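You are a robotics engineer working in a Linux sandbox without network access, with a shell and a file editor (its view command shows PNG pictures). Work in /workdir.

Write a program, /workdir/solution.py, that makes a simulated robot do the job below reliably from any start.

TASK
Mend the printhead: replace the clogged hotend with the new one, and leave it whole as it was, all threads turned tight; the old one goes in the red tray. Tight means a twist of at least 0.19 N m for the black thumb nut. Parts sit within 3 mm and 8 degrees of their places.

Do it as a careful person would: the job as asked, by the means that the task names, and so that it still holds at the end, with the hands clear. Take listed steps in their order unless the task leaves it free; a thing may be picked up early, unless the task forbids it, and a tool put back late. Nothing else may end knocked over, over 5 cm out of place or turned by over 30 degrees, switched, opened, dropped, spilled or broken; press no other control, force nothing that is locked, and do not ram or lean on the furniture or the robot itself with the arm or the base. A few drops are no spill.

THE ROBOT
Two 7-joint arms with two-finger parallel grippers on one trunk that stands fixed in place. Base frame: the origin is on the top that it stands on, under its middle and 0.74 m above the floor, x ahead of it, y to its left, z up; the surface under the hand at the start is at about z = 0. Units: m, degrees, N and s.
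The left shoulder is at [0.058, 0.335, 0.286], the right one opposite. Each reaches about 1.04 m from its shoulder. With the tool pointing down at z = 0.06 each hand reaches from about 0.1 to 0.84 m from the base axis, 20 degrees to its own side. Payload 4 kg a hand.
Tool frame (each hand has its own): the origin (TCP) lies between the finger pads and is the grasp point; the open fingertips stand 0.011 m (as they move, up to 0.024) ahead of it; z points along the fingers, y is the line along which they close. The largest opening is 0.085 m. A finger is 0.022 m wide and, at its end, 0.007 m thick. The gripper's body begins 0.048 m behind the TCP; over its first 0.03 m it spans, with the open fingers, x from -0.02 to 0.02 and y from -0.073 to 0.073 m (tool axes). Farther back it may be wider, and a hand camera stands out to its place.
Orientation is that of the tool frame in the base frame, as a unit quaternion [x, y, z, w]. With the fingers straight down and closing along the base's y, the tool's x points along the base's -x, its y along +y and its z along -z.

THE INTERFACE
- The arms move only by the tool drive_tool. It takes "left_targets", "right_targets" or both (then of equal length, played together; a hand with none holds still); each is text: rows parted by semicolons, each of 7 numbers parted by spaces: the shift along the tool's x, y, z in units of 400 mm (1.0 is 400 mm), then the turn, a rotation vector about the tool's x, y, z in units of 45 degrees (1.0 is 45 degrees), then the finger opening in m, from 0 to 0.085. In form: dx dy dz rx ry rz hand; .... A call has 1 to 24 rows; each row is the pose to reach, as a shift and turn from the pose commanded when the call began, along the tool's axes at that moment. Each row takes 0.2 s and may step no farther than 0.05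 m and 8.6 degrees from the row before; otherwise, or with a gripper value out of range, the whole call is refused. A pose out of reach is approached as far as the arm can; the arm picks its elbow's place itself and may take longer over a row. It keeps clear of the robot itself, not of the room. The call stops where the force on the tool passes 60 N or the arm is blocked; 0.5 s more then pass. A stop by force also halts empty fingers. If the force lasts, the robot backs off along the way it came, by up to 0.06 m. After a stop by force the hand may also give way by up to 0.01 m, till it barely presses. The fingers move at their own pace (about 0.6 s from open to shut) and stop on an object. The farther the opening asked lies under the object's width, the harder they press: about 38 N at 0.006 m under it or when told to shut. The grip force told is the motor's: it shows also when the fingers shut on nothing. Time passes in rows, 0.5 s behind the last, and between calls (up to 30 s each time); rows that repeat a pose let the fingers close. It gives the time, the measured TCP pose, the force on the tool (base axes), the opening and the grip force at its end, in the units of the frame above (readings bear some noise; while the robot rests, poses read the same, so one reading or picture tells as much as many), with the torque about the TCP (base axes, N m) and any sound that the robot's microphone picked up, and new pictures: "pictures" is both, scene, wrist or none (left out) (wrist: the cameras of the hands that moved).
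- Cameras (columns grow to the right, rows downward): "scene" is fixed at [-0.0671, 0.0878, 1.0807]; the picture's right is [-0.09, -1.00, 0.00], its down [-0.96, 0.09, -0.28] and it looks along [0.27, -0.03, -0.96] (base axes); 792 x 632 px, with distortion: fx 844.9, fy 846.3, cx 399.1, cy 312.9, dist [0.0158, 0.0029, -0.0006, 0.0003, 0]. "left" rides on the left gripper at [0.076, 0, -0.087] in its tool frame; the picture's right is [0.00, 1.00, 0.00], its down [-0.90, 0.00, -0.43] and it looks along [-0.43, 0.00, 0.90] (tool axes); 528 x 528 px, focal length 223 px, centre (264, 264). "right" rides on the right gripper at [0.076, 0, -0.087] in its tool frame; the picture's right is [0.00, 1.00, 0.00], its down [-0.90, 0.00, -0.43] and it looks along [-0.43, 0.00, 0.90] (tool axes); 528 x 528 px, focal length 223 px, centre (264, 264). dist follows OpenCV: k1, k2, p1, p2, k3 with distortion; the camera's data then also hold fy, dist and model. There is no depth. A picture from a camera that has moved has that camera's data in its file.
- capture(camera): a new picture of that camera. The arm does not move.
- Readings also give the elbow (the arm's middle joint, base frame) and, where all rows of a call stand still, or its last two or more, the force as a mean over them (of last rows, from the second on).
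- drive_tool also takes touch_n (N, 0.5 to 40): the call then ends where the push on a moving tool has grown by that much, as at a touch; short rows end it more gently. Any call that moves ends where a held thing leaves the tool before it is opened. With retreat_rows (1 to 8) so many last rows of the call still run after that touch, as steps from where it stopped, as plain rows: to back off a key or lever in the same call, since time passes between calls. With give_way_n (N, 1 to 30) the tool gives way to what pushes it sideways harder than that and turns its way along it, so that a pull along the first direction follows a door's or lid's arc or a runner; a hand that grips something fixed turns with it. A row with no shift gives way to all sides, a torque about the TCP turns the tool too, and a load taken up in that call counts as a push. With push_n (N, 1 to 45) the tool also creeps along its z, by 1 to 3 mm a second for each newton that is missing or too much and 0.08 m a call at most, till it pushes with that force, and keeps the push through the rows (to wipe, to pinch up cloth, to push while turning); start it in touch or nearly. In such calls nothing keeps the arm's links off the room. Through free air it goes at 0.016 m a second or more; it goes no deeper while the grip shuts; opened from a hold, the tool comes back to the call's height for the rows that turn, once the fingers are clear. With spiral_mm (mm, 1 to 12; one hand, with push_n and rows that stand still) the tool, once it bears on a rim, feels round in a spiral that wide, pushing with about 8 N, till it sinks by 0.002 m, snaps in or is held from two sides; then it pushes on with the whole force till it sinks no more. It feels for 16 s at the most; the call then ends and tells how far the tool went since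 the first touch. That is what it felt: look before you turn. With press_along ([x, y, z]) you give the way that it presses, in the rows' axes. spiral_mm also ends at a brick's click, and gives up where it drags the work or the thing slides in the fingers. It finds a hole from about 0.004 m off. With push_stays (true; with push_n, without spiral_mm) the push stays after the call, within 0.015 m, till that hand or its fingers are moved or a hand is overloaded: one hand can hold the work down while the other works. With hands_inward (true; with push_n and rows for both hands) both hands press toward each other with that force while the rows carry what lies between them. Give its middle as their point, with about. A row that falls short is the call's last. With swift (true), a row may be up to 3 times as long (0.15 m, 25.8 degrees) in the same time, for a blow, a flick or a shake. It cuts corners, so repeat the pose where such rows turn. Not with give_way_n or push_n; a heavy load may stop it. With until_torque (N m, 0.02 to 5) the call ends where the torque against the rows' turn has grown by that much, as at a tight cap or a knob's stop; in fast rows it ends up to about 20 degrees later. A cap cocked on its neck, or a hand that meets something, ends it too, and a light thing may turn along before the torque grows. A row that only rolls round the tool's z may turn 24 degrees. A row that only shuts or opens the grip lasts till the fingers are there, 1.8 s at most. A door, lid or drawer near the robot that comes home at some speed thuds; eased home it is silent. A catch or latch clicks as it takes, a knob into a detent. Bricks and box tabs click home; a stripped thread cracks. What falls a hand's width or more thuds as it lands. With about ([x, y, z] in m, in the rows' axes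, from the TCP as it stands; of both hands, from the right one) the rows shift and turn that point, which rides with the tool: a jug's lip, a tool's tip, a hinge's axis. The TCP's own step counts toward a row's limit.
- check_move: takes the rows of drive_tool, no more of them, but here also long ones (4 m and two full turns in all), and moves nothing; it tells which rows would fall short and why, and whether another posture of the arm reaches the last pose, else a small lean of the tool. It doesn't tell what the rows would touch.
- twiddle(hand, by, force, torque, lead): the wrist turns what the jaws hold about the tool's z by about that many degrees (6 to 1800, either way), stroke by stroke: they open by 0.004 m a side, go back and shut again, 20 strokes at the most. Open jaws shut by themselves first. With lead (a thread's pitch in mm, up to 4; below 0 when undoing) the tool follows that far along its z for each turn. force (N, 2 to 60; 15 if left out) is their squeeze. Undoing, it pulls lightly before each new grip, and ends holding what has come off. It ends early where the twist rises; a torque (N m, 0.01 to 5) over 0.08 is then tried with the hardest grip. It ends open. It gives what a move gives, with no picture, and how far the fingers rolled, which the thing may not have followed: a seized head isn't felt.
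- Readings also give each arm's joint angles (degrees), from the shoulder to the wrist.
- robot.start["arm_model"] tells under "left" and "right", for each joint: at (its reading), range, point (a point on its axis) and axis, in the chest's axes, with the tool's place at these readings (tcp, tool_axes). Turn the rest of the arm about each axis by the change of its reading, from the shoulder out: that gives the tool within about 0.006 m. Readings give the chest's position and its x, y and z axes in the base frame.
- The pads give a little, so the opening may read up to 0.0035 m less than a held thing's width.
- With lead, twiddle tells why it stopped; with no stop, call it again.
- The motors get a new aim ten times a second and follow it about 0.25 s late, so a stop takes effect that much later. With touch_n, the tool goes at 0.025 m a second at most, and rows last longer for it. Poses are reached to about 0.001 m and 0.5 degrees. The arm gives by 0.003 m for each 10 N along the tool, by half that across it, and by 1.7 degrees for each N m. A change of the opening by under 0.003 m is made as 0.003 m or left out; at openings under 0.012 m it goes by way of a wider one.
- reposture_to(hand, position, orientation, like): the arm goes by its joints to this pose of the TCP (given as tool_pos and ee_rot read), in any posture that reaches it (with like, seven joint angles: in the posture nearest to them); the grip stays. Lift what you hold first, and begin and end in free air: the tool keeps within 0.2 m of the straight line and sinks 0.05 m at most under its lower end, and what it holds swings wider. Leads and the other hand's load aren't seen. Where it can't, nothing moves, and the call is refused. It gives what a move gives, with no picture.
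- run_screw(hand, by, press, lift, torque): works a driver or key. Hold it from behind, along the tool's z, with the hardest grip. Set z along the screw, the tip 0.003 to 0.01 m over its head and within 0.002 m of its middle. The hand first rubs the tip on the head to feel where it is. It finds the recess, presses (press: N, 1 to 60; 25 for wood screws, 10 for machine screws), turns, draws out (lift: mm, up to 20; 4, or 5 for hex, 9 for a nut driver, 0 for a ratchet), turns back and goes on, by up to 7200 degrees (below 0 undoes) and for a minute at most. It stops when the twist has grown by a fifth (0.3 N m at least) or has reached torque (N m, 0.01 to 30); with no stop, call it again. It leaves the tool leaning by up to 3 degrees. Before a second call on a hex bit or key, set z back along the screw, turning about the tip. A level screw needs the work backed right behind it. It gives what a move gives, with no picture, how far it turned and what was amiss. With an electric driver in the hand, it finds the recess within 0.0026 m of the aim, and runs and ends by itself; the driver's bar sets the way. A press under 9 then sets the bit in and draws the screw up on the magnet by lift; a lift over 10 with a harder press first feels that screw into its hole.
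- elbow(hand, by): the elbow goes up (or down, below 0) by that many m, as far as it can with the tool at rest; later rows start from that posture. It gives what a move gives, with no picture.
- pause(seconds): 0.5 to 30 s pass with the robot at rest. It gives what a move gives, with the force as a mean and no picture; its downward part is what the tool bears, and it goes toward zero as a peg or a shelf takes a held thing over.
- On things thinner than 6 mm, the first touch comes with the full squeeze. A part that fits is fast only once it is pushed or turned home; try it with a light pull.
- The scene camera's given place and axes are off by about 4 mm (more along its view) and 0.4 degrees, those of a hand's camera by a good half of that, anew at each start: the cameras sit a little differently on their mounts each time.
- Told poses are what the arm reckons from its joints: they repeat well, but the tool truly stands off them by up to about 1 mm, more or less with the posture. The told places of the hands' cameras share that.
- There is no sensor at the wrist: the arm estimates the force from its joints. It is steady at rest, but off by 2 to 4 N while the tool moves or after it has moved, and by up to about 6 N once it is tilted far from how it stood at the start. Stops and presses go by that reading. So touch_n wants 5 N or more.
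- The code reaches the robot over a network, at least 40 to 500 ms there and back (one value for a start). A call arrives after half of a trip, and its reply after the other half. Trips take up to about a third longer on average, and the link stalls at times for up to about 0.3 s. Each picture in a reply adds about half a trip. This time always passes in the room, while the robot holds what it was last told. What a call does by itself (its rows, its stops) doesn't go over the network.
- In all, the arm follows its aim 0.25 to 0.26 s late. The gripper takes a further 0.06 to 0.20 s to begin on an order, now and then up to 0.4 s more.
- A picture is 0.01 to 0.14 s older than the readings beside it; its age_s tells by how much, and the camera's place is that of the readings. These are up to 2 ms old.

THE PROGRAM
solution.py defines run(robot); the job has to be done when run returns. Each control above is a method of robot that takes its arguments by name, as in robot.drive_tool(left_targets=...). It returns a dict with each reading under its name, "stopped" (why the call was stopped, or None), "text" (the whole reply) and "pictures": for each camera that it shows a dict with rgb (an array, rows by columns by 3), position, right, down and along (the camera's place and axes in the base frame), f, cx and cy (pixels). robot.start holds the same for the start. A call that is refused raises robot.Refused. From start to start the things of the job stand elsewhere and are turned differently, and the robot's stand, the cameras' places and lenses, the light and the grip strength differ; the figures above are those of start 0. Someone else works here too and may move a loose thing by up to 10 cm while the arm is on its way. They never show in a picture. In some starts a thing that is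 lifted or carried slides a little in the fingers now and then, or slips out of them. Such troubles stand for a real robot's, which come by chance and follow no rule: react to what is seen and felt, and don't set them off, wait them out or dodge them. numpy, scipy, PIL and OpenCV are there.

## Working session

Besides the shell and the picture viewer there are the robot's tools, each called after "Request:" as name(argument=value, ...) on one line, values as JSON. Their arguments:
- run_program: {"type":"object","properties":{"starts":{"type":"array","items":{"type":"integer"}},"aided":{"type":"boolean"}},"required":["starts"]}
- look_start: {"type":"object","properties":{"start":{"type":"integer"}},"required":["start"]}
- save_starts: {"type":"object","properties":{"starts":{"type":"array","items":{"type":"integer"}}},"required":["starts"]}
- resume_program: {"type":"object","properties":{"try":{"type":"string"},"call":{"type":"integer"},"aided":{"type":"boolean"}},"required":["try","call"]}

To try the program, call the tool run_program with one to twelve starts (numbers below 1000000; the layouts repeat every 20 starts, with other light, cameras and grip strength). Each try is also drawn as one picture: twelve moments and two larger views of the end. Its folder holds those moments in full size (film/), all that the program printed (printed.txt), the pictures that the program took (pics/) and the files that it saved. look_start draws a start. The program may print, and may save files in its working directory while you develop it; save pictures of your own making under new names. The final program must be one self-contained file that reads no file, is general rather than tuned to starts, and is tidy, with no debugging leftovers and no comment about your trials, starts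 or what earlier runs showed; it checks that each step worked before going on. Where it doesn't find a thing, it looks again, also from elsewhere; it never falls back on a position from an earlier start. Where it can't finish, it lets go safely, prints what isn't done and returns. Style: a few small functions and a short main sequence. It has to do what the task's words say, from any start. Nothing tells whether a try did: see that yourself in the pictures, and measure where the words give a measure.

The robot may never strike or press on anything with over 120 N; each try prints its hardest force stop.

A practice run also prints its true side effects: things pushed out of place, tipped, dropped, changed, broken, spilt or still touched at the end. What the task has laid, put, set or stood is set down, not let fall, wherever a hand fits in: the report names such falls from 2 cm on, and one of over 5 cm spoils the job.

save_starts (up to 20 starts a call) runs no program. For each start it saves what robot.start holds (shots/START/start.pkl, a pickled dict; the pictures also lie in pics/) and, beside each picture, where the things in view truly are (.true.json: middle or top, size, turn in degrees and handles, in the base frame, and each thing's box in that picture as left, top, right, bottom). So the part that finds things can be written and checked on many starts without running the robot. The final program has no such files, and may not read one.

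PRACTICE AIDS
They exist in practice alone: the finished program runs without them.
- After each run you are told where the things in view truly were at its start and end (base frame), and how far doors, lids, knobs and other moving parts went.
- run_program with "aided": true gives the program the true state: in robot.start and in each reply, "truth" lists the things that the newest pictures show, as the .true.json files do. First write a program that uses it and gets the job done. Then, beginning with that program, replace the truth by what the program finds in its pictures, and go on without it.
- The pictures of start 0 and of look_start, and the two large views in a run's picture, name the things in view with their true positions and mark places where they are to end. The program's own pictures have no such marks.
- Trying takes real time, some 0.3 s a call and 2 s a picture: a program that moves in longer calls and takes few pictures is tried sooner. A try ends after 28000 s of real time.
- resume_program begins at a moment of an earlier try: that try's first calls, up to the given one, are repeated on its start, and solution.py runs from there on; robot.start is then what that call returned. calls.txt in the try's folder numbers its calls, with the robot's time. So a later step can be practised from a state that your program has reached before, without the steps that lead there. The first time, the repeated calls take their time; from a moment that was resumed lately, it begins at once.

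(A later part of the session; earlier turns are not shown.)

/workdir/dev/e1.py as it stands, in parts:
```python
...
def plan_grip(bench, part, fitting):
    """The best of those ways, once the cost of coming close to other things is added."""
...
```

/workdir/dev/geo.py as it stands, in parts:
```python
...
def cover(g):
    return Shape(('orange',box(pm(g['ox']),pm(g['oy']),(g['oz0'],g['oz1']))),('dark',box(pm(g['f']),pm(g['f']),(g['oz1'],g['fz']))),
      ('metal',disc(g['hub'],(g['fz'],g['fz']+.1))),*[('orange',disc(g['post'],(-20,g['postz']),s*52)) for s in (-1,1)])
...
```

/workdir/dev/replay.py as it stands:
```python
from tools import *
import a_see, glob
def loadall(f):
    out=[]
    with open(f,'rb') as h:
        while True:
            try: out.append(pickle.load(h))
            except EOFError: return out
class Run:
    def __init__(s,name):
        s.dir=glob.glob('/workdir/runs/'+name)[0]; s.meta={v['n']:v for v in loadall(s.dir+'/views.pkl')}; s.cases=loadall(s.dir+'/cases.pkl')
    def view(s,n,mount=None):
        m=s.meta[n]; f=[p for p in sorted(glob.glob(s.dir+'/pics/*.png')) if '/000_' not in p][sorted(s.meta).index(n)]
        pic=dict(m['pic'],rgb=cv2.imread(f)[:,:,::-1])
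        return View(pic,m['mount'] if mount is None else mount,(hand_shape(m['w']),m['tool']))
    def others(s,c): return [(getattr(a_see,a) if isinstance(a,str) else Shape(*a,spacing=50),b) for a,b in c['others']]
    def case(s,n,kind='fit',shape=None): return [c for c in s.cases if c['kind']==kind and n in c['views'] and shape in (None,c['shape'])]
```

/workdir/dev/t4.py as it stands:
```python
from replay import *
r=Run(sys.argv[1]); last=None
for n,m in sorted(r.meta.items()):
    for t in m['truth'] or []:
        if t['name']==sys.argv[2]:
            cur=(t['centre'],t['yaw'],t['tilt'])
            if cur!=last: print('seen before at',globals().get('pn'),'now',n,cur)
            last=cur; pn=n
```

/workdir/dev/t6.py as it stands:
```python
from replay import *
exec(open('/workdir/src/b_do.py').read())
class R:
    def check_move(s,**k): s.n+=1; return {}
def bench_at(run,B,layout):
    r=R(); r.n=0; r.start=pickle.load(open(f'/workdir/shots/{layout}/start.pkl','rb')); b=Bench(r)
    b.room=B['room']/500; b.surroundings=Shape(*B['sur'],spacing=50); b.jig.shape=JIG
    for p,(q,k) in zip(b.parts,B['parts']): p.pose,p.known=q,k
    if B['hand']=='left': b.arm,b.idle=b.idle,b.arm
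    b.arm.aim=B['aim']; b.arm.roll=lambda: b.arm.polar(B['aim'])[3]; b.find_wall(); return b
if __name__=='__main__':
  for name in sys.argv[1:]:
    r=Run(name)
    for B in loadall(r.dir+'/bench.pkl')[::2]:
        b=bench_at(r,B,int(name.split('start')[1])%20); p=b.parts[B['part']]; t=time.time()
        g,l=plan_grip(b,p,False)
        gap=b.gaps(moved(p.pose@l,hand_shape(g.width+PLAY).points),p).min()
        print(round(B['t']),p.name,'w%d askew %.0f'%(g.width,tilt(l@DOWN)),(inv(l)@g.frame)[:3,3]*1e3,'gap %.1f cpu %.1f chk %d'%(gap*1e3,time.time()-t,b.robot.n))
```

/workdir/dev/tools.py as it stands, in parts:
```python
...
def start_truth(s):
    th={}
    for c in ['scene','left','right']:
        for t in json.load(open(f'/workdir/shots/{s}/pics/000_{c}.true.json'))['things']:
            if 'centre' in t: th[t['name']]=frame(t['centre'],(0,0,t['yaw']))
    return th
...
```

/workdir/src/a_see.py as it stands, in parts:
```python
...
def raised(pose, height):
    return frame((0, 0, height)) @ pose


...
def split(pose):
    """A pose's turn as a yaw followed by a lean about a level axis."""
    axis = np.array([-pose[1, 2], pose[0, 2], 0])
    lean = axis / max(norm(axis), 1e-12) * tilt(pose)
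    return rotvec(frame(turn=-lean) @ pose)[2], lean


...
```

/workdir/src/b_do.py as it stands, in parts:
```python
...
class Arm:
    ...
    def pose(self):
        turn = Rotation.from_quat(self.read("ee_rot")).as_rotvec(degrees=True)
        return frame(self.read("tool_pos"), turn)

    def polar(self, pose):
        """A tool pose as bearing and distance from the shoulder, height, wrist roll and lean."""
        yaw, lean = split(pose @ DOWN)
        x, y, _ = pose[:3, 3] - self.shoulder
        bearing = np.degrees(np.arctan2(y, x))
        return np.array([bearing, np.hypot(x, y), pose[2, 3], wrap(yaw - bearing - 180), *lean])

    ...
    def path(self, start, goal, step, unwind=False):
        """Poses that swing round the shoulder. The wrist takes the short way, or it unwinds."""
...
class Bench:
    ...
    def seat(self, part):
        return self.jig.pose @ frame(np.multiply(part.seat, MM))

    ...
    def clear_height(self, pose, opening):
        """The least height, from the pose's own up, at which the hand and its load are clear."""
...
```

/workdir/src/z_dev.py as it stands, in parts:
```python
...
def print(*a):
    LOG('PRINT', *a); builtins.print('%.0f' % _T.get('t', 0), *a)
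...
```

```bash
cd /workdir/dev; python3 t4.py 016_start35 'fan cover'; python3 t4.py 016_start35 'new hotend' | tail -3; cd ..; dev/lj 016_start50 925 960 '#|PRINT|grip w' | head -14; echo; for r in runs/016* runs/015*; do echo -n "$r spirals $(grep -c spiral_mm $r/log.txt) refused $(grep -c REFUSED $r/log.txt) short $(grep driv $r/log.txt | grep -c 'out of reach') nutmin "; grep -E 'measure NUT' $r/log.txt | grep -o ' m[01]\.[0-9]*' | sort | head -1; done; cat runs/016*/log.txt runs/015*/log.txt | grep twid | grep -o -E 'by=[-0-9]*|stopped: .*' | paste -s | sed 's/by=/\n/g' | sed 's/\t*$//' | sort | uniq -c
```

```text
seen before at None now 10 ([0.304, 0.12, 0.046], -135.0, 0)
seen before at 157 now 172 ([0.4, 0.3, 0.02], -90.0, 0)
seen before at 243 now 248 ([0.47, 0.276, 0.02], -86.0, 0)
seen before at 274 now 280 ([0.305, 0.12, 0.101], -135.0, 0)
seen before at 280 now 282 ([0.303, 0.12, 0.096], -135.0, 0)
seen before at 282 now 293 ([0.304, 0.12, 0.046], -134.0, 0)
seen before at 221 now 227 ([0.303, 0.121, 0.057], -135.0, 1)
seen before at 227 now 229 ([0.303, 0.121, 0.051], -135.0, 1)
seen before at 229 now 239 ([0.303, 0.121, 0.037], -134.0, 0)
 926.0 #259 driv l 5 touch_n=15 [ 271.2 -141. 71.5] w50.4 g0 j [ 53 45 -21 89 20 49 -112]
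 929.2 #261 driv l 12 touch_n=7 [ 272.3 -140.8 47.1] w50.4 g0 j [ 54 47 -20 90 20 46 -112]
 930.8 #262 driv l 1 [ 272.3 -141. 47.4] w40.0 g38 j [ 54 47 -20 90 20 46 -113]
 934.4 #263 driv l 14 touch_n=15 [ 271.7 -141.6 106.8] w40.0 g36 j [ 52 42 -23 88 19 54 -111]
 939.8 #264 driv l 24 [389.2 91.8 113.6] w43.2 g37 j [ 16 28 -24 115 15 35 -88]
 944.8 #265 driv l 22 [ 270. -131.2 88.3] w40.8 g38 j [ 52 46 -23 84 18 59 -112]
 944.8 PRINT Trouble: the arm was held up on its way.
 948.8 #267 driv l 16 [ 271.3 -142.2 65.1] w40.8 g38 j [ 40 53 -47 89 44 57 -26]
 950.7 #268 elbo l 1 by=0.3 [ 270.7 -142.5 64.6] w40.8 g38 j [ 56 45 -17 90 17 48 -4] : row 1
 951.5 #269 driv l 1 touch_n=15 [ 270.6 -142.5 64.5] w40.8 g37 j [ 56 45 -17 90 17 48 -4]
 953.9 #270 driv l 10 touch_n=7 [ 270.9 -142.8 53.5] w40.0 g36 j [ 56 46 -17 90 17 46 -4] stopped in row 9 (left hand): TOUCH
 955.2 #271 driv l 6 touch_n=7 [ 271. -142.7 53.7] w40.0 g36 j [ 56 46 -17 90 17 46 -5] stopped in row 4 (left hand): TOUCH
 956.4 #272 driv l 1 [ 270.5 -141.5 52.9] w50.0 g0 j [ 56 46 -17 90 17 47 -4]
 957.7 #273 driv l 4 [ 270.5 -142. 89.1] w50.0 g0 j [ 55 43 -18 88 16 51 -4]

runs/016_start21 spirals 2 refused 0 short 0 nutmin  m0.87
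runs/016_start24 spirals 1 refused 0 short 0 nutmin  m0.89
runs/016_start26 spirals 1 refused 0 short 0 nutmin  m0.93
runs/016_start29 spirals 2 refused 0 short 0 nutmin  m0.92
runs/016_start31 spirals 1 refused 0 short 0 nutmin  m0.92
runs/016_start33 spirals 0 refused 0 short 0 nutmin  m0.91
runs/016_start35 spirals 1 refused 0 short 0 nutmin  m0.91
runs/016_start50 spirals 0 refused 0 short 0 nutmin  m0.90
runs/016_start58 spirals 1 refused 0 short 0 nutmin  m0.92
runs/015_start25 spirals 0 refused 0 short 0 nutmin  m0.87
runs/015_start30 spirals 0 refused 0 short 0 nutmin  m0.89
runs/015_start32 spirals 0 refused 0 short 0 nutmin  m0.85
runs/015_start34 spirals 0 refused 0 short 0 nutmin  m0.89
runs/015_start37 spirals 1 refused 0 short 0 nutmin  m0.85
runs/015_start38 spirals 1 refused 0 short 2 nutmin  m0.79
      1 
     60 -1800
     30 -1800	stopped: it has come off its thread and is still held
     60 1800
     31 1800	stopped: the twist at the wrist rose to the torque asked for
      3 60
     31 60	stopped: the twist at the wrist rose to the torque asked for
```

```bash
cd /workdir/dev && grep -E '#26[345] ' ../runs/016_start50/log.txt | cut -c1-200; python3 t4.py 016_start50 leaflet; grep -E 'LEAFLET' ../runs/016_start50/log.txt | cut -c1-150; cat > t5.py <<'E'
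from t6 import *
import glob
r=Run('016_start50')
B=[b for b in loadall(r.dir+'/bench.pkl') if b['t']<930][-1]; b=bench_at(r,B,10)
c=[c for c in r.cases if c['shape']=='LEAFLET' and c['kind']=='fit'][0]; print(c['out'][0][:3,3]*1e3, split(c['out'][0])[0], c['out'][1])
g,l=plan_grip(b,b.cover,True); a=b.arm; a.aim=b.cover.pose@l; a.held=b.cover; a.hold=inv(l); b.cover.known=False; a.opening=31
goal=raised(b.seat(b.cover)@l,.055); a.roll=lambda:a.polar(a.aim)[3]
route=[a.aim,*a.path(a.aim,goal,.015,unwind=True)]
print([tuple(np.int32(np.r_[p[:2,3],b.clear_height(p,31)]*1e3).tolist()) for p in route])
for n in sorted(glob.glob('/workdir/runs/01[56]*')):
    r=Run(n.split('/')[-1]); c=[c for c in r.cases if c['shape']=='LEAFLET' and c['kind']=='fit'][0]; T=start_truth(int(n.split('start')[1])%20)['leaflet']; T[2,3]=0
    print(n[-7:],err(c['out'][0],T)[[0,1,5]],'%.2f'%c['out'][1],end=' | ')
E
python3 t5.py
```

```text
 934.4    #263 driv l 14 touch_n=15 [ 271.7 -141.6  106.8] F [ 0 -1 -2] w40.0 g36 j [  52   42  -23   88   19   54 -111]
 939.8    #264 driv l 24 [389.2  91.8 113.6] F [ 11 -23  -4] w43.2 g37 j [ 16  28 -24 115  15  35 -88]
 944.8    #265 driv l 22 [ 270.  -131.2   88.3] F [ 1  0 -2] w40.8 g38 j [  52   46  -23   84   18   59 -112]
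seen before at None now 11 ([0.542, 0.054, 0.133], -142.0, 0)
seen before at 260 now 299 ([0.656, 0.118, 0.133], -163.0, 0)
  34.6   hunt LEAFLET [0, 0, 0, 11, 13, 15] (533.8 47.1 0.0 y-142 t0.0) s0.47 
[541.22  51.82   0.  ] -141.65125844298984 0.3871308096635485
[(270, -141, 63), (279, -130, 106), (288, -119, 117), (297, -108, 119), (305, -97, 122), (313, -85, 117), (320, -74, 128), (327, -62, 203), (333, -50, 189), (339, -38, 184), (345, -26, 179), (350, -15, 166), (355, -3, 153), (359, 8, 140), (363, 20, 134), (366, 32, 121), (369, 44, 108), (372, 56, 95), (374, 68, 98), (376, 80, 100), (377, 92, 103), (378, 103, 106), (379, 115, 109), (379, 126, 112), (379, 137, 114), (379, 149, 117), (378, 160, 120), (377, 170, 131), (376, 181, 134), (374, 192, 129)]
start25 [ 1.8  4.  -0.4] 0.44 | start30 [-0.3  1.3  0. ] 0.60 | start32 [ 0.8 -0.5 -0.1] 0.50 | start34 [-0.7 -0.7  0.2] 0.56 | start37 [-0.4  1.  -0.3] 0.61 | start38 [-0.3 -0.4  0.3] 0.50 | start21 [-2.9  3.8 -0.3] 0.41 | start24 [3.  3.6 0.2] 0.39 | start26 [ 2.9  1.4 -0. ] 0.55 | start29 [ 2.4  6.8 -0.2] 0.42 | start31 [1.1 1.2 0.2] 0.44 | start33 [-1.9 -2.  -0.3] 0.65 | start35 [ 0.7  2.3 -0.1] 0.45 | start50 [2.  1.2 0.3] 0.39 | start58 [-0.7  1.9  0.6] 0.48 | 
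```

```bash
cd /workdir && cat build.sh && wc -l src/* && cat src/a_see.py
```

```text
#!/bin/sh
# build.sh final | dev [extra.py]
cd /workdir
if [ "$1" = final ]; then cat src/a_see.py src/b_do.py > solution.py; else cat src/a_see.py src/b_do.py src/z_dev.py $2 > solution.py; fi
python3 -c "import ast;ast.parse(open('solution.py').read())" && wc -l solution.py
  459 src/a_see.py
  705 src/b_do.py
   10 src/x_chk.py
    1 src/x_drop.py
   17 src/x_flip.py
    6 src/x_short.py
   92 src/z_dev.py
 1290 total
"""Mend the printhead: swap the clogged hotend for the new one and close the head up again.

Each part is modelled as a few convex solids. The models serve to find the parts in the
pictures, to measure how they sit in the fingers, and to keep the hand clear of them.
Poses are 4 x 4 matrices in m, angles are in degrees, and the models are drawn in mm.
"""
import re
from contextlib import suppress
from dataclasses import dataclass
from functools import cached_property, lru_cache
from itertools import product

import cv2
import numpy as np
from numpy.linalg import inv, norm
from scipy import ndimage
from scipy.spatial import ConvexHull
from scipy.spatial.transform import Rotation

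MM = 0.001
CELL = 5 * MM
GRID = np.moveaxis(np.mgrid[-40:180, -170:170, 0:1][..., 0], 0, -1) * CELL  # covers the table top
LEVEL = np.array([1, 1, 0, 0, 0, 1])  # the freedoms of a thing that stands flat
GOOD_MATCH = 0.5  # the share of its contour by which a part is recognised
PITCH = 1.0  # of the nuts' thread, in mm
PLAY, SQUEEZE = 10, 9  # how many mm the fingers open over a part's width, and aim under it


# ---------------------------------------------------------------- poses

def frame(at=(0, 0, 0), turn=(0, 0, 0)):
    """The pose (or poses) with this origin and rotation vector."""
    at, turn = np.broadcast_arrays(at, turn)
    pose = np.zeros(at.shape[:-1] + (4, 4))
    pose[..., :3, :3] = Rotation.from_rotvec(np.radians(turn)).as_matrix()
    pose[..., :3, 3], pose[..., 3, 3] = at, 1
    return pose


def moved(pose, points):
    return np.asarray(points) @ pose[..., :3, :3].swapaxes(-1, -2) + pose[..., None, :3, 3]


def rotvec(pose):
    return Rotation.from_matrix(pose[:3, :3]).as_rotvec(degrees=True)


def spin(yaw):
    return frame(turn=np.multiply.outer(yaw, (0, 0, 1)))


def raised(pose, height):
    return frame((0, 0, height)) @ pose


def tilt(pose):
    return np.degrees(np.arccos(np.clip(pose[2, 2], -1, 1)))


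def split(pose):
    """A pose's turn as a yaw followed by a lean about a level axis."""
    axis = np.array([-pose[1, 2], pose[0, 2], 0])
    lean = axis / max(norm(axis), 1e-12) * tilt(pose)
    return rotvec(frame(turn=-lean) @ pose)[2], lean


def levelled(pose):
    return frame(pose[:3, 3]) @ spin(split(pose)[0])


def wrap(angle):
    return (angle + 180) % 360 - 180


DOWN = frame(turn=(0, 180, 0))


def tool(at, yaw, lean=(0, 0, 0)):
    """A tool pose with the fingers down."""
    return frame(at, lean) @ spin(yaw) @ DOWN


# ---------------------------------------------------------------- models

# Log brightness, blue against red, and green against both, all relative to the table top:
# the mean of each, then its spread.
COLOURS = {
    "table": ((0.0, 0.0, 0.0), (0.6, 0.08, 0.06)),
    "hand": ((-1.1, -0.23, -0.02), (0.6, 0.12, 0.08)),
    "blue": ((-0.35, 0.72, 0.0), (0.7, 0.27, 0.2)),
    "orange": ((-0.45, -1.15, -0.07), (0.7, 0.33, 0.15)),
    "red": ((-0.55, -1.25, -0.45), (0.7, 0.35, 0.15)),
    "brass": ((-0.4, -0.9, 0.1), (0.7, 0.35, 0.2)),
    "brown": ((-0.75, -0.38, -0.03), (0.4, 0.12, 0.08)),
    "white": ((0.2, -0.33, -0.01), (0.45, 0.09, 0.07)),
    "grey": ((-0.3, -0.24, -0.02), (0.5, 0.09, 0.07)),
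    "metal": ((-0.05, -0.22, -0.02), (0.7, 0.09, 0.07)),
    "dark": ((-0.85, -0.25, -0.02), (0.55, 0.11, 0.08)),
    "black": ((-1.2, -0.25, -0.02), (0.55, 0.12, 0.08)),
}
NAMES = list(COLOURS)
TABLE, HAND = 0, 1
VIVID = 2.5 * np.eye(3) - 0.5  # stresses a change of hue over one of brightness


def both(half):
    return -half, half


def box(x, y, z):
    return np.array(list(product(x, y, z)), float)


def disc(diameter, z, x=0):
    rim = 0.504 * diameter * np.exp(2j * np.pi * np.arange(20) / 20)
    return np.array([(x + p.real, p.imag, height) for height in z for p in rim])


def shaft(diameter, y):
    return disc(diameter, y)[:, [0, 2, 1]]


class Shape:
    """Convex solids, each given as its colour and its corners. The first has the main colour.
    A loose part tumbles about the given axis when it falls; a plain one needs a better match."""

    def __init__(self, *solids, tumbles=(0, 0, 0), spacing=2.5, least_match=GOOD_MATCH):
        hulls = [ConvexHull(corners * MM) for _, corners in solids]
        planes = [np.unique(hull.equations.round(7), axis=0) for hull in hulls]
        self.solids, self.tumbles, self.least_match = solids, tumbles, least_match
        self.colours = np.array([NAMES.index(colour) for colour, _ in solids])
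        self.planes, self.first = np.vstack(planes), np.cumsum([0, *map(len, planes[:-1])])
        self.solid_of = np.repeat(range(len(planes)), list(map(len, planes)))
        self.edges = np.array([(*sample, colour) for hull, colour in zip(hulls, self.colours)
                               for sample in self.sample_edges(hull, spacing * MM)])
        self.points = np.vstack([self.edges[:, :3], *(hull.points for hull in hulls)])
        self.radius = norm(self.points, axis=1).max()

    @staticmethod
    def sample_edges(hull, spacing):
        """Points along the edges, each with the edge's direction and its two faces' normals."""
        for (face, corner), other in np.ndenumerate(hull.neighbors):
            one, two = hull.equations[[face, other], :3]
            if face < other and one @ two < 0.9999:
                a, b = hull.points[np.delete(hull.simplices[face], corner)]
                count = round(norm(b - a) / spacing + 0.3)
                for k in range(count):
                    yield *(a + (b - a) * (k + 0.5) / count), *(b - a) / norm(b - a), *one, *two

    def cast(self, eye, rays):
        """The face that each ray meets first and its depth, which is infinite for a miss."""
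        face, depth = np.zeros(len(rays), int), np.full(len(rays), np.inf)
        near = norm(np.cross(rays, eye), axis=1) < self.radius * norm(rays, axis=1)
        slope = rays[near] @ self.planes[:, :3].T + 1e-12
        meets = -(self.planes[:, :3] @ eye + self.planes[:, 3]) / slope
        enters = np.maximum.reduceat(np.where(slope < 0, meets, 0), self.first, axis=1)
        leaves = np.minimum.reduceat(np.where(slope > 0, meets, np.inf), self.first, axis=1)
        enters[(enters >= leaves) | (enters < 15 * MM)] = np.inf
        hits = np.where(meets == enters[:, self.solid_of], meets, np.inf)
        face[near], depth[near] = hits.argmin(1), hits.min(1)
        return face, depth

    def distance(self, points):
        outside = points @ self.planes[:, :3].T + self.planes[:, 3]
        return np.maximum.reduceat(outside, self.first, axis=1).min(1)

    @cached_property
    def aspects(self):
        """How the shape looks from many sides: samples on it and on a rim around it."""
        rng = np.random.default_rng(0)
        grid = np.mgrid[-1.3:1.3:48j, -1.3:1.3:48j, 0:1].reshape(3, -1).T * self.radius
        aspects = []
        for axes in Rotation.random(300, rng).as_matrix():
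            eye, rays = axes[2], grid @ axes - axes[2]
            face, depth = self.cast(eye, rays)
            colour = self.colours[self.solid_of[face]]
            gap, nearest = ndimage.distance_transform_edt(
                np.isinf(depth).reshape(48, 48), return_indices=True)
            on, rim = np.flatnonzero(gap == 0), np.flatnonzero((gap > 0) & (gap <= 3))
            chosen = np.r_[np.resize(rng.permutation(on), 140), rng.choice(rim, 60)]
            source = (48 * nearest[0] + nearest[1]).ravel()[chosen]
            aspects.append((axes[2], eye + rays[chosen] * depth[source, None],
                            colour[source] + len(NAMES) * (source != chosen),
                            np.repeat([len(on) / 140, len(rim) / 60], [140, 60])))
        sides, points, labels, areas = map(np.array, zip(*aspects))
        telling = labels % len(NAMES) == self.colours[0]
        areas[telling] *= max(1, (~telling).sum() / telling.sum())
        return sides, points, labels, areas / areas[:, :140].sum(1).mean()


def hotend_shape(block_colour):
    return Shape((block_colour, box(both(7.9), (-26, -14), both(10))),
                 ("metal", shaft(21.7, (-11.5, 13.5))), ("metal", shaft(15.8, (13.5, 22))),
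                 ("metal", shaft(12, (22, 28))), ("metal", shaft(15.8, (28, 32))),
                 ("brass", np.vstack([shaft(7, (-26, -28.5)), (0, -32, 0)])), tumbles=(0, 1, 0))


def fingertip(opening):
    """How far the fingertips stand ahead of the TCP, both in mm."""
    return np.sqrt(57.15 ** 2 - (opening / 2 - 5.2) ** 2) - 33.15


@lru_cache
def hand_shape(opening):
    half, tip = opening / 2, fingertip(opening)
    pad = box(both(11), (half, half + 7.5), (tip - 38, tip))
    finger = np.vstack([box(both(11), (half + 7, half + 13), [tip - 12]),
                        box(both(14), (half, half + 16), (tip - 42, tip - 50))])
    link = np.vstack([box(both(13), (half, half + 32), [tip - 41]),
                      box(both(20), (5, 73), (-76, -95))])
    return Shape(*[("hand", solid * (1, side, 1))
                   for solid in (pad, finger, link) for side in (-1, 1)],
                 ("hand", box(both(18), both(20), (-72, -48))), ("hand", disc(86, (-140, -72))),
                 ("hand", box((-62, -38), both(16), (-115, -65))),
                 ("hand", box((78, 98), both(16), (-118, -84))),
                 ("hand", box((-45, 85), both(48), (-175, -140))),
                 ("hand", box(both(45), both(45), (-370, -175))), spacing=5)


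STUDS = (-52, 52)
JIG = Shape(("white", box(both(65.6), both(43.6), (7, 24.9))),
            ("grey", box(both(90.2), both(65.1), (0, 7.3))),
            ("grey", box(both(51), (-59, -51), (7.3, 7.4))),  # the lettering along its front
            *[("dark", box((66 * s, 77.8 * s), both(19.6), (8, 21.7))) for s in (-1, 1)],
            *[("white", box((9 * s, 12 * s), (-27, -16), (24, 36))) for s in (-1, 1)],
            *[("white", box((7 * s, 16 * s), (22, 26.5), (24, 40))) for s in (-1, 1)],
            *[("white", disc(5, (24, 68), x)) for x in STUDS], spacing=4)
COVER = Shape(("orange", box(both(44.3), both(19.7), (5.5, 8.8))),
              *[("orange", disc(17.3, (-20, 16.6), x)) for x in STUDS],
              ("dark", box(both(20), both(20), (8.8, 19.7))), ("metal", disc(15.6, (19.7, 19.8))),
              *[("black", disc(7.5, (z - 0.1, z + 0.1), x)) for x in STUDS for z in (-20, 16.6)],
              tumbles=(1, 0, 0))
NUT = Shape(("dark", disc(24.4, (-3, 7))), ("dark", disc(14, (-7, -3))),
            *[("black", disc(6, (z - 0.1, z + 0.1))) for z in (-7, 7)],
            tumbles=(1, 0, 0), spacing=1.3, least_match=0.7)
OLD_HOTEND, NEW_HOTEND = hotend_shape("brown"), hotend_shape("blue")
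TRAY = Shape(("red", box(both(58), both(58), (0, 4))),
             *[("red", box((57 * s, 60 * s), both(57), (0, 28))) for s in (-1, 1)],
             *[("red", box(both(57), (57 * s, 60 * s), (0, 28))) for s in (-1, 1)], spacing=4)
LEAFLET = Shape(("white", np.vstack([box(both(210), (-96, -92), [0]),
                                     box(both(210), (43, 47), [265])])),
                ("white", np.vstack([box(both(170), (-92, 96), [0]), box(both(170), [20], [210])])),
                spacing=10)

# Where the parts sit on the jig, in mm.
HOTEND_SEAT, COVER_SEAT, NUT_SEATS = (0, -1.1, 37), (0, 0, 46), [(x, 0, 69) for x in STUDS]
HEAD = Shape(*[(colour, corners + seat)
               for shape, seat in [(COVER, COVER_SEAT), (OLD_HOTEND, HOTEND_SEAT), (JIG, 0),
                                   *product([NUT], NUT_SEATS)]
               for colour, corners in shape.solids], spacing=3)


# ---------------------------------------------------------------- seeing

class View:
    """A picture with its camera, and the hand that shows in it."""

    def __init__(self, picture, mount=np.eye(4), hand=None):
        self.hand = [hand] if hand else []
        self.focal = np.array([picture["f"], picture.get("fy", picture["f"])])
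        self.middle = np.array([picture["cx"], picture["cy"]]) - 0.5
        axes = np.array([picture["right"], picture["down"], picture["along"]]).T
        self.pose = frame(picture["position"], rotvec(axes)) @ mount
        self.image = cv2.GaussianBlur(np.float32(picture["rgb"]), (0, 0), 0.7)

    @cached_property
    def likeness(self):
        """For each colour, a map of how much the pixels look like it, from 0 to 1."""
        mix = np.float32([[1 / 3, -1, -0.5], [1 / 3, 0, 1], [1 / 3, 1, -0.5]])
        tone = np.log(cv2.GaussianBlur(self.image, (0, 0), 0.7) + 8) @ mix
        coarse = cv2.resize(tone, (64, 64), interpolation=cv2.INTER_AREA).reshape(-1, 3)
        tone -= np.median(coarse[coarse[:, 1] > np.percentile(coarse[:, 1], 95) - 0.1], axis=0)
        return np.float32([np.exp(-0.5 * (((tone - mean) / spread) ** 2).sum(2))
                           for mean, spread in np.float32(list(COLOURS.values()))])

    @cached_property
    def bare(self):
        """Where the picture shows bare table."""
        return ndimage.binary_erosion(cv2.blur(self.likeness[TABLE], (3, 3)) > 0.3, iterations=3)

    def pixels(self, points):
        """Where points given in the camera's own frame fall in the picture."""
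        return points[..., :2] / np.maximum(points[..., 2:], MM) * self.focal + self.middle

    def cells(self, pixels):
        """Row and column of the pixels; those out of view land on the picture's border."""
        cells = np.clip(pixels + 0.5, 0, np.array(self.image.shape[1::-1]) - 1).astype(int)
        return cells[..., 1], cells[..., 0]

    def sample(self, image, places):
        """What a map laid over the picture holds at these places of the room."""
        return image[self.cells(self.pixels(moved(inv(self.pose), places)))]

    def cast(self, shape, pose, pixels):
        camera = inv(pose) @ self.pose
        rays = np.c_[(pixels - self.middle) / self.focal, np.ones(len(pixels))]
        return shape.cast(camera[:3, 3], rays @ camera[:3, :3].T)

    def trace(self, things, pixels):
        """The colour and depth that the hand and these (shape, pose) pairs give the pixels."""
        colour, depth = np.full(len(pixels), TABLE), np.full(len(pixels), np.inf)
        for shape, pose in things + self.hand:
            face, far = self.cast(shape, pose, pixels)
            colour = np.where(far < depth, shape.colours[shape.solid_of[face]], colour)
            depth = np.minimum(far, depth)
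        return colour, depth

    def surprise(self, others):
        """Maps of how much better each colour explains the pixels than the known things do,
        followed by the same as penalties for a shape's rim, and the known things' depth."""
        rows, columns = self.image.shape[:2]
        pixels = np.mgrid[0:rows:2, 0:columns:2][::-1].reshape(2, -1).T + 0.5
        colour, depth = [image.reshape(rows // 2, -1).repeat(2, 0).repeat(2, 1)
                         for image in self.trace(others, pixels)]
        expected = np.take_along_axis(self.likeness, colour[None], 0)
        gain = self.likeness - expected - 0.1
        penalty = 0.7 * np.maximum(gain, 0) + np.maximum(0.5 - expected, 0)
        return np.vstack([gain, -penalty]) * ndimage.binary_erosion(colour != HAND), depth

    def outline(self, shape, pose, others):
        """The shape's visible contour: points, pixels, normals and the colours on both sides."""
        local = inv(self.pose) @ pose
        sight = inv(local)[:3, 3] - shape.edges[:, :3]
        facing = [(sight * shape.edges[:, k:k + 3]).sum(1) for k in (6, 9)]
        edges = shape.edges[facing[0] * facing[1] < 0]
        points = moved(local, edges[:, :3])
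        pixels = self.pixels(points)
        along = self.pixels(moved(local, edges[:, :3] + MM * edges[:, 3:6])) - pixels
        normals = along[:, ::-1] * (1, -1) / norm(along, axis=1, keepdims=True)
        colours, depths = map(np.array, zip(*[
            self.trace([(shape, pose), *others], pixels + side * normals) for side in (-1, 1)]))
        shown = ((colours == edges[:, 12]).sum(0) == 1) & (colours != HAND).all(0)
        shown &= depths.min(0) > points[:, 2] - 15 * MM
        shown &= (abs(pixels - self.middle) < self.middle - 8).all(1)
        return edges[shown, :3], pixels[shown], normals[shown], colours[:, shown]

    def edge_offsets(self, pixels, normals, colours, reach):
        """How far along each normal the likeliest edge lies, and how sure that is, from 0 to 1."""
        steps = np.arange(-reach - 2, reach + 2.01, 0.25)
        lines = pixels[:, None] + steps[:, None] * normals[:, None]
        beside = normals[:, None, ::-1] * (1, -1)
        profile = np.mean([cv2.remap(self.image, np.float32(lines + k * beside), None,
                                     cv2.INTER_CUBIC) for k in (-1, 0, 1)], axis=0)
        change = norm((profile[:, 12:-4] - profile[:, 4:-12]) @ VIVID, axis=2)
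        before, after = self.likeness[(colours[..., None], *self.cells(lines))] + 0.03
        share = 2 * after / (before + after)
        agrees = (share[:, 16:] - share[:, :-16]).clip(-0.1, 0.9) + 0.1
        steps = steps[8:-8]
        peak = (change == ndimage.maximum_filter1d(change, 3)) & (abs(steps) < reach)
        sure = peak * np.sqrt(agrees) * np.minimum(3 * change / (profile[:, 8:-8].mean(2) + 15), 1)
        best = (sure * np.exp(-(steps / reach) ** 2)).argmax(1)
        return steps[best], sure[np.arange(len(best)), best]


def colour_score(shape, poses, view, gain, depth):
    """How much of what is unexplained in a view the shape would explain at each pose."""
    sides, points, labels, areas = shape.aspects
    local = inv(view.pose) @ poses
    side = (inv(local)[:, :3, 3] @ sides.T).argmax(1)
    points = moved(local, points[side])
    rows, columns = view.cells(view.pixels(points))
    in_front = points[..., 2] < depth[rows, columns] + 3 * MM
    return (gain[labels[side], rows, columns] * in_front * areas[side]).sum(1)


def guess_poses(shape, maps, region, rng, count=20000):
    """Poses that put the shape's main colour on unexplained patches of about the right size."""
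    _, points, labels, _ = shape.aspects
    patch = points[labels == shape.colours[0]]
    heights = np.arange(10, 80, 10) * MM if any(shape.tumbles) else [patch[:, 2].mean()]
    places = np.array([GRID + (0, 0, height) for height in heights])
    seen = sum(view.sample(gain[shape.colours[0]], places).clip(0) for view, gain, _ in maps)
    fine, broad = [ndimage.gaussian_filter(seen, k * norm(patch.std(0)) / CELL, axes=(1, 2))
                   for k in (0.6, 1.5)]
    odds = (np.float64(fine - broad).clip(0) ** 4 + 1e-12) * region
    chosen = rng.choice(places.reshape(-1, 3), count, p=odds.ravel() / odds.sum())
    turns = rng.uniform(-180, 180, (2, count))
    return frame(chosen) @ spin(turns[0]) @ frame(turn=np.outer(turns[1], shape.tumbles)) \
        @ frame(-patch.mean(0))


def hunt(shape, views, others, region):
    """The pose within a region of the table whose colours suit the views best, and its score."""
    rng = np.random.default_rng(0)
    maps = [(view, *view.surprise(others)) for view in views]
    step = np.repeat([0.12 * shape.radius, 15], 3) * (1 if any(shape.tumbles) else LEVEL)

    def score(poses):
        return np.mean([colour_score(shape, poses, *each) for each in maps], axis=0)

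    poses = guess_poses(shape, maps, region, rng)
    scores = np.concatenate([score(some) for some in np.array_split(poses, 20)])
    for keep, size in zip(np.geomspace(250, 4, 16).astype(int), np.geomspace(1, 0.15, 16)):
        jolts = rng.normal(size=(1500 // keep * keep, 6)) * step * size
        jolts[:keep] = 0
        trials = np.resize(poses[np.argsort(-scores)[:keep]], (len(jolts), 4, 4))
        trials = trials @ frame(*np.hsplit(jolts, 2))
        results = score(trials)
        best = results.reshape(-1, keep).argmax(0) * keep + np.arange(keep)
        poses, scores = trials[best], results[best]
    return poses[scores.argmax()], scores.max()


def fit(shape, pose, views, others, slack, camera_slack=(0,) * 6):
    """Lay the shape's contour on the pictures' edges. The slack (mm and degrees) tells how far
    the pose, and the camera on its mount, may be off. Also gives the share of contour matched."""
    scale = np.r_[slack, camera_slack] * np.tile(np.repeat([MM, 1], 3), 2)
    cameras, change = [view.pose for view in views], np.zeros(12)
    for reach in (10, 8, 6, 5, 4, 3, 3, 2, 2, 2):
        shift, turn, *on_mount = np.hsplit((change + 0.001 * np.eye(13, 12, -1)) * scale, 4)
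        poses = frame(pose[:3, 3] + shift, turn) @ frame(-pose[:3, 3]) @ pose
        mounts = frame(*on_mount)
        slopes, misses, matched = [np.eye(12)], [-change], [[False] * 5]
        for view, camera in zip(views, cameras):
            view.pose = camera @ mounts[0]
            points, pixels, normals, colours = view.outline(shape, poses[0], others)
            if len(points):
                offsets, sure = view.edge_offsets(pixels, normals, colours, reach)
                weights = sure / np.hypot(1, 3 * offsets / reach)
                shifts = view.pixels(moved(inv(camera @ mounts[1:]) @ poses[1:], points)) - pixels
                slopes.append(((shifts * normals).sum(2) / 0.001 * weights).T)
                misses.append(offsets * weights)
                matched.append((sure > 0.2) * np.exp(-0.5 * offsets ** 2))
        change += np.linalg.lstsq(np.vstack(slopes), np.concatenate(misses), rcond=None)[0]
    return poses[0], np.concatenate(matched).mean()


def misfits(shape, poses, view, others):
    """For each pose, how much of the picture around it is unexplained by evenly shaded faces."""
    corners = np.int32(view.pixels(moved(inv(view.pose) @ poses, shape.points)).reshape(-1, 2))
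    window = cv2.fillConvexPoly(np.zeros(view.image.shape[:2]), cv2.convexHull(corners), 1)
    pixels = np.argwhere(ndimage.binary_dilation(window, iterations=2))[:, ::-1]
    colour, depth = view.trace(others, pixels)
    pixels, colour, depth = [each[colour != HAND] for each in (pixels, colour, depth)]
    tones = np.log(view.image[view.cells(pixels)] + 8) @ VIVID
    for pose in poses:
        face, far = view.cast(shape, pose, pixels)
        patches = np.where(far < depth, len(NAMES) + face, colour)
        sums = np.array([np.bincount(patches, tone) for tone in tones.T])
        yield (tones ** 2).sum() - (sums ** 2 / np.bincount(patches).clip(1)).sum()


def likeliest(shape, fits, views, others, favour=1):
    """Of several (pose, match) pairs, the one whose contour and faces suit the pictures best."""
    poses, matches = map(np.array, zip(*fits))
    total = np.sum([list(misfits(shape, poses, view, others)) for view in views], axis=0)
    return fits[np.argmax(matches * favour / (total + 1e-9))]


def measure(shape, pose, views, others):
    """Fit a loose part whichever way up it lies; in doubt it is taken to lie flat."""
    def fits(start, angles, lean):
        return [fit(shape, start @ frame(turn=np.multiply(shape.tumbles, angle)), views, others,
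                    (4, 4, 4, lean, lean, 15)) for angle in angles]

    best = likeliest(shape, fits(pose, range(0, 360, 45), 15), views, others)
    upright = best[0] @ frame(turn=np.multiply(shape.tumbles, 180 * (tilt(best[0]) > 90)))
    return likeliest(shape, [best, *fits(levelled(upright), (0, 180), 0)], views, others,
                     (0.92, 1, 1))
```

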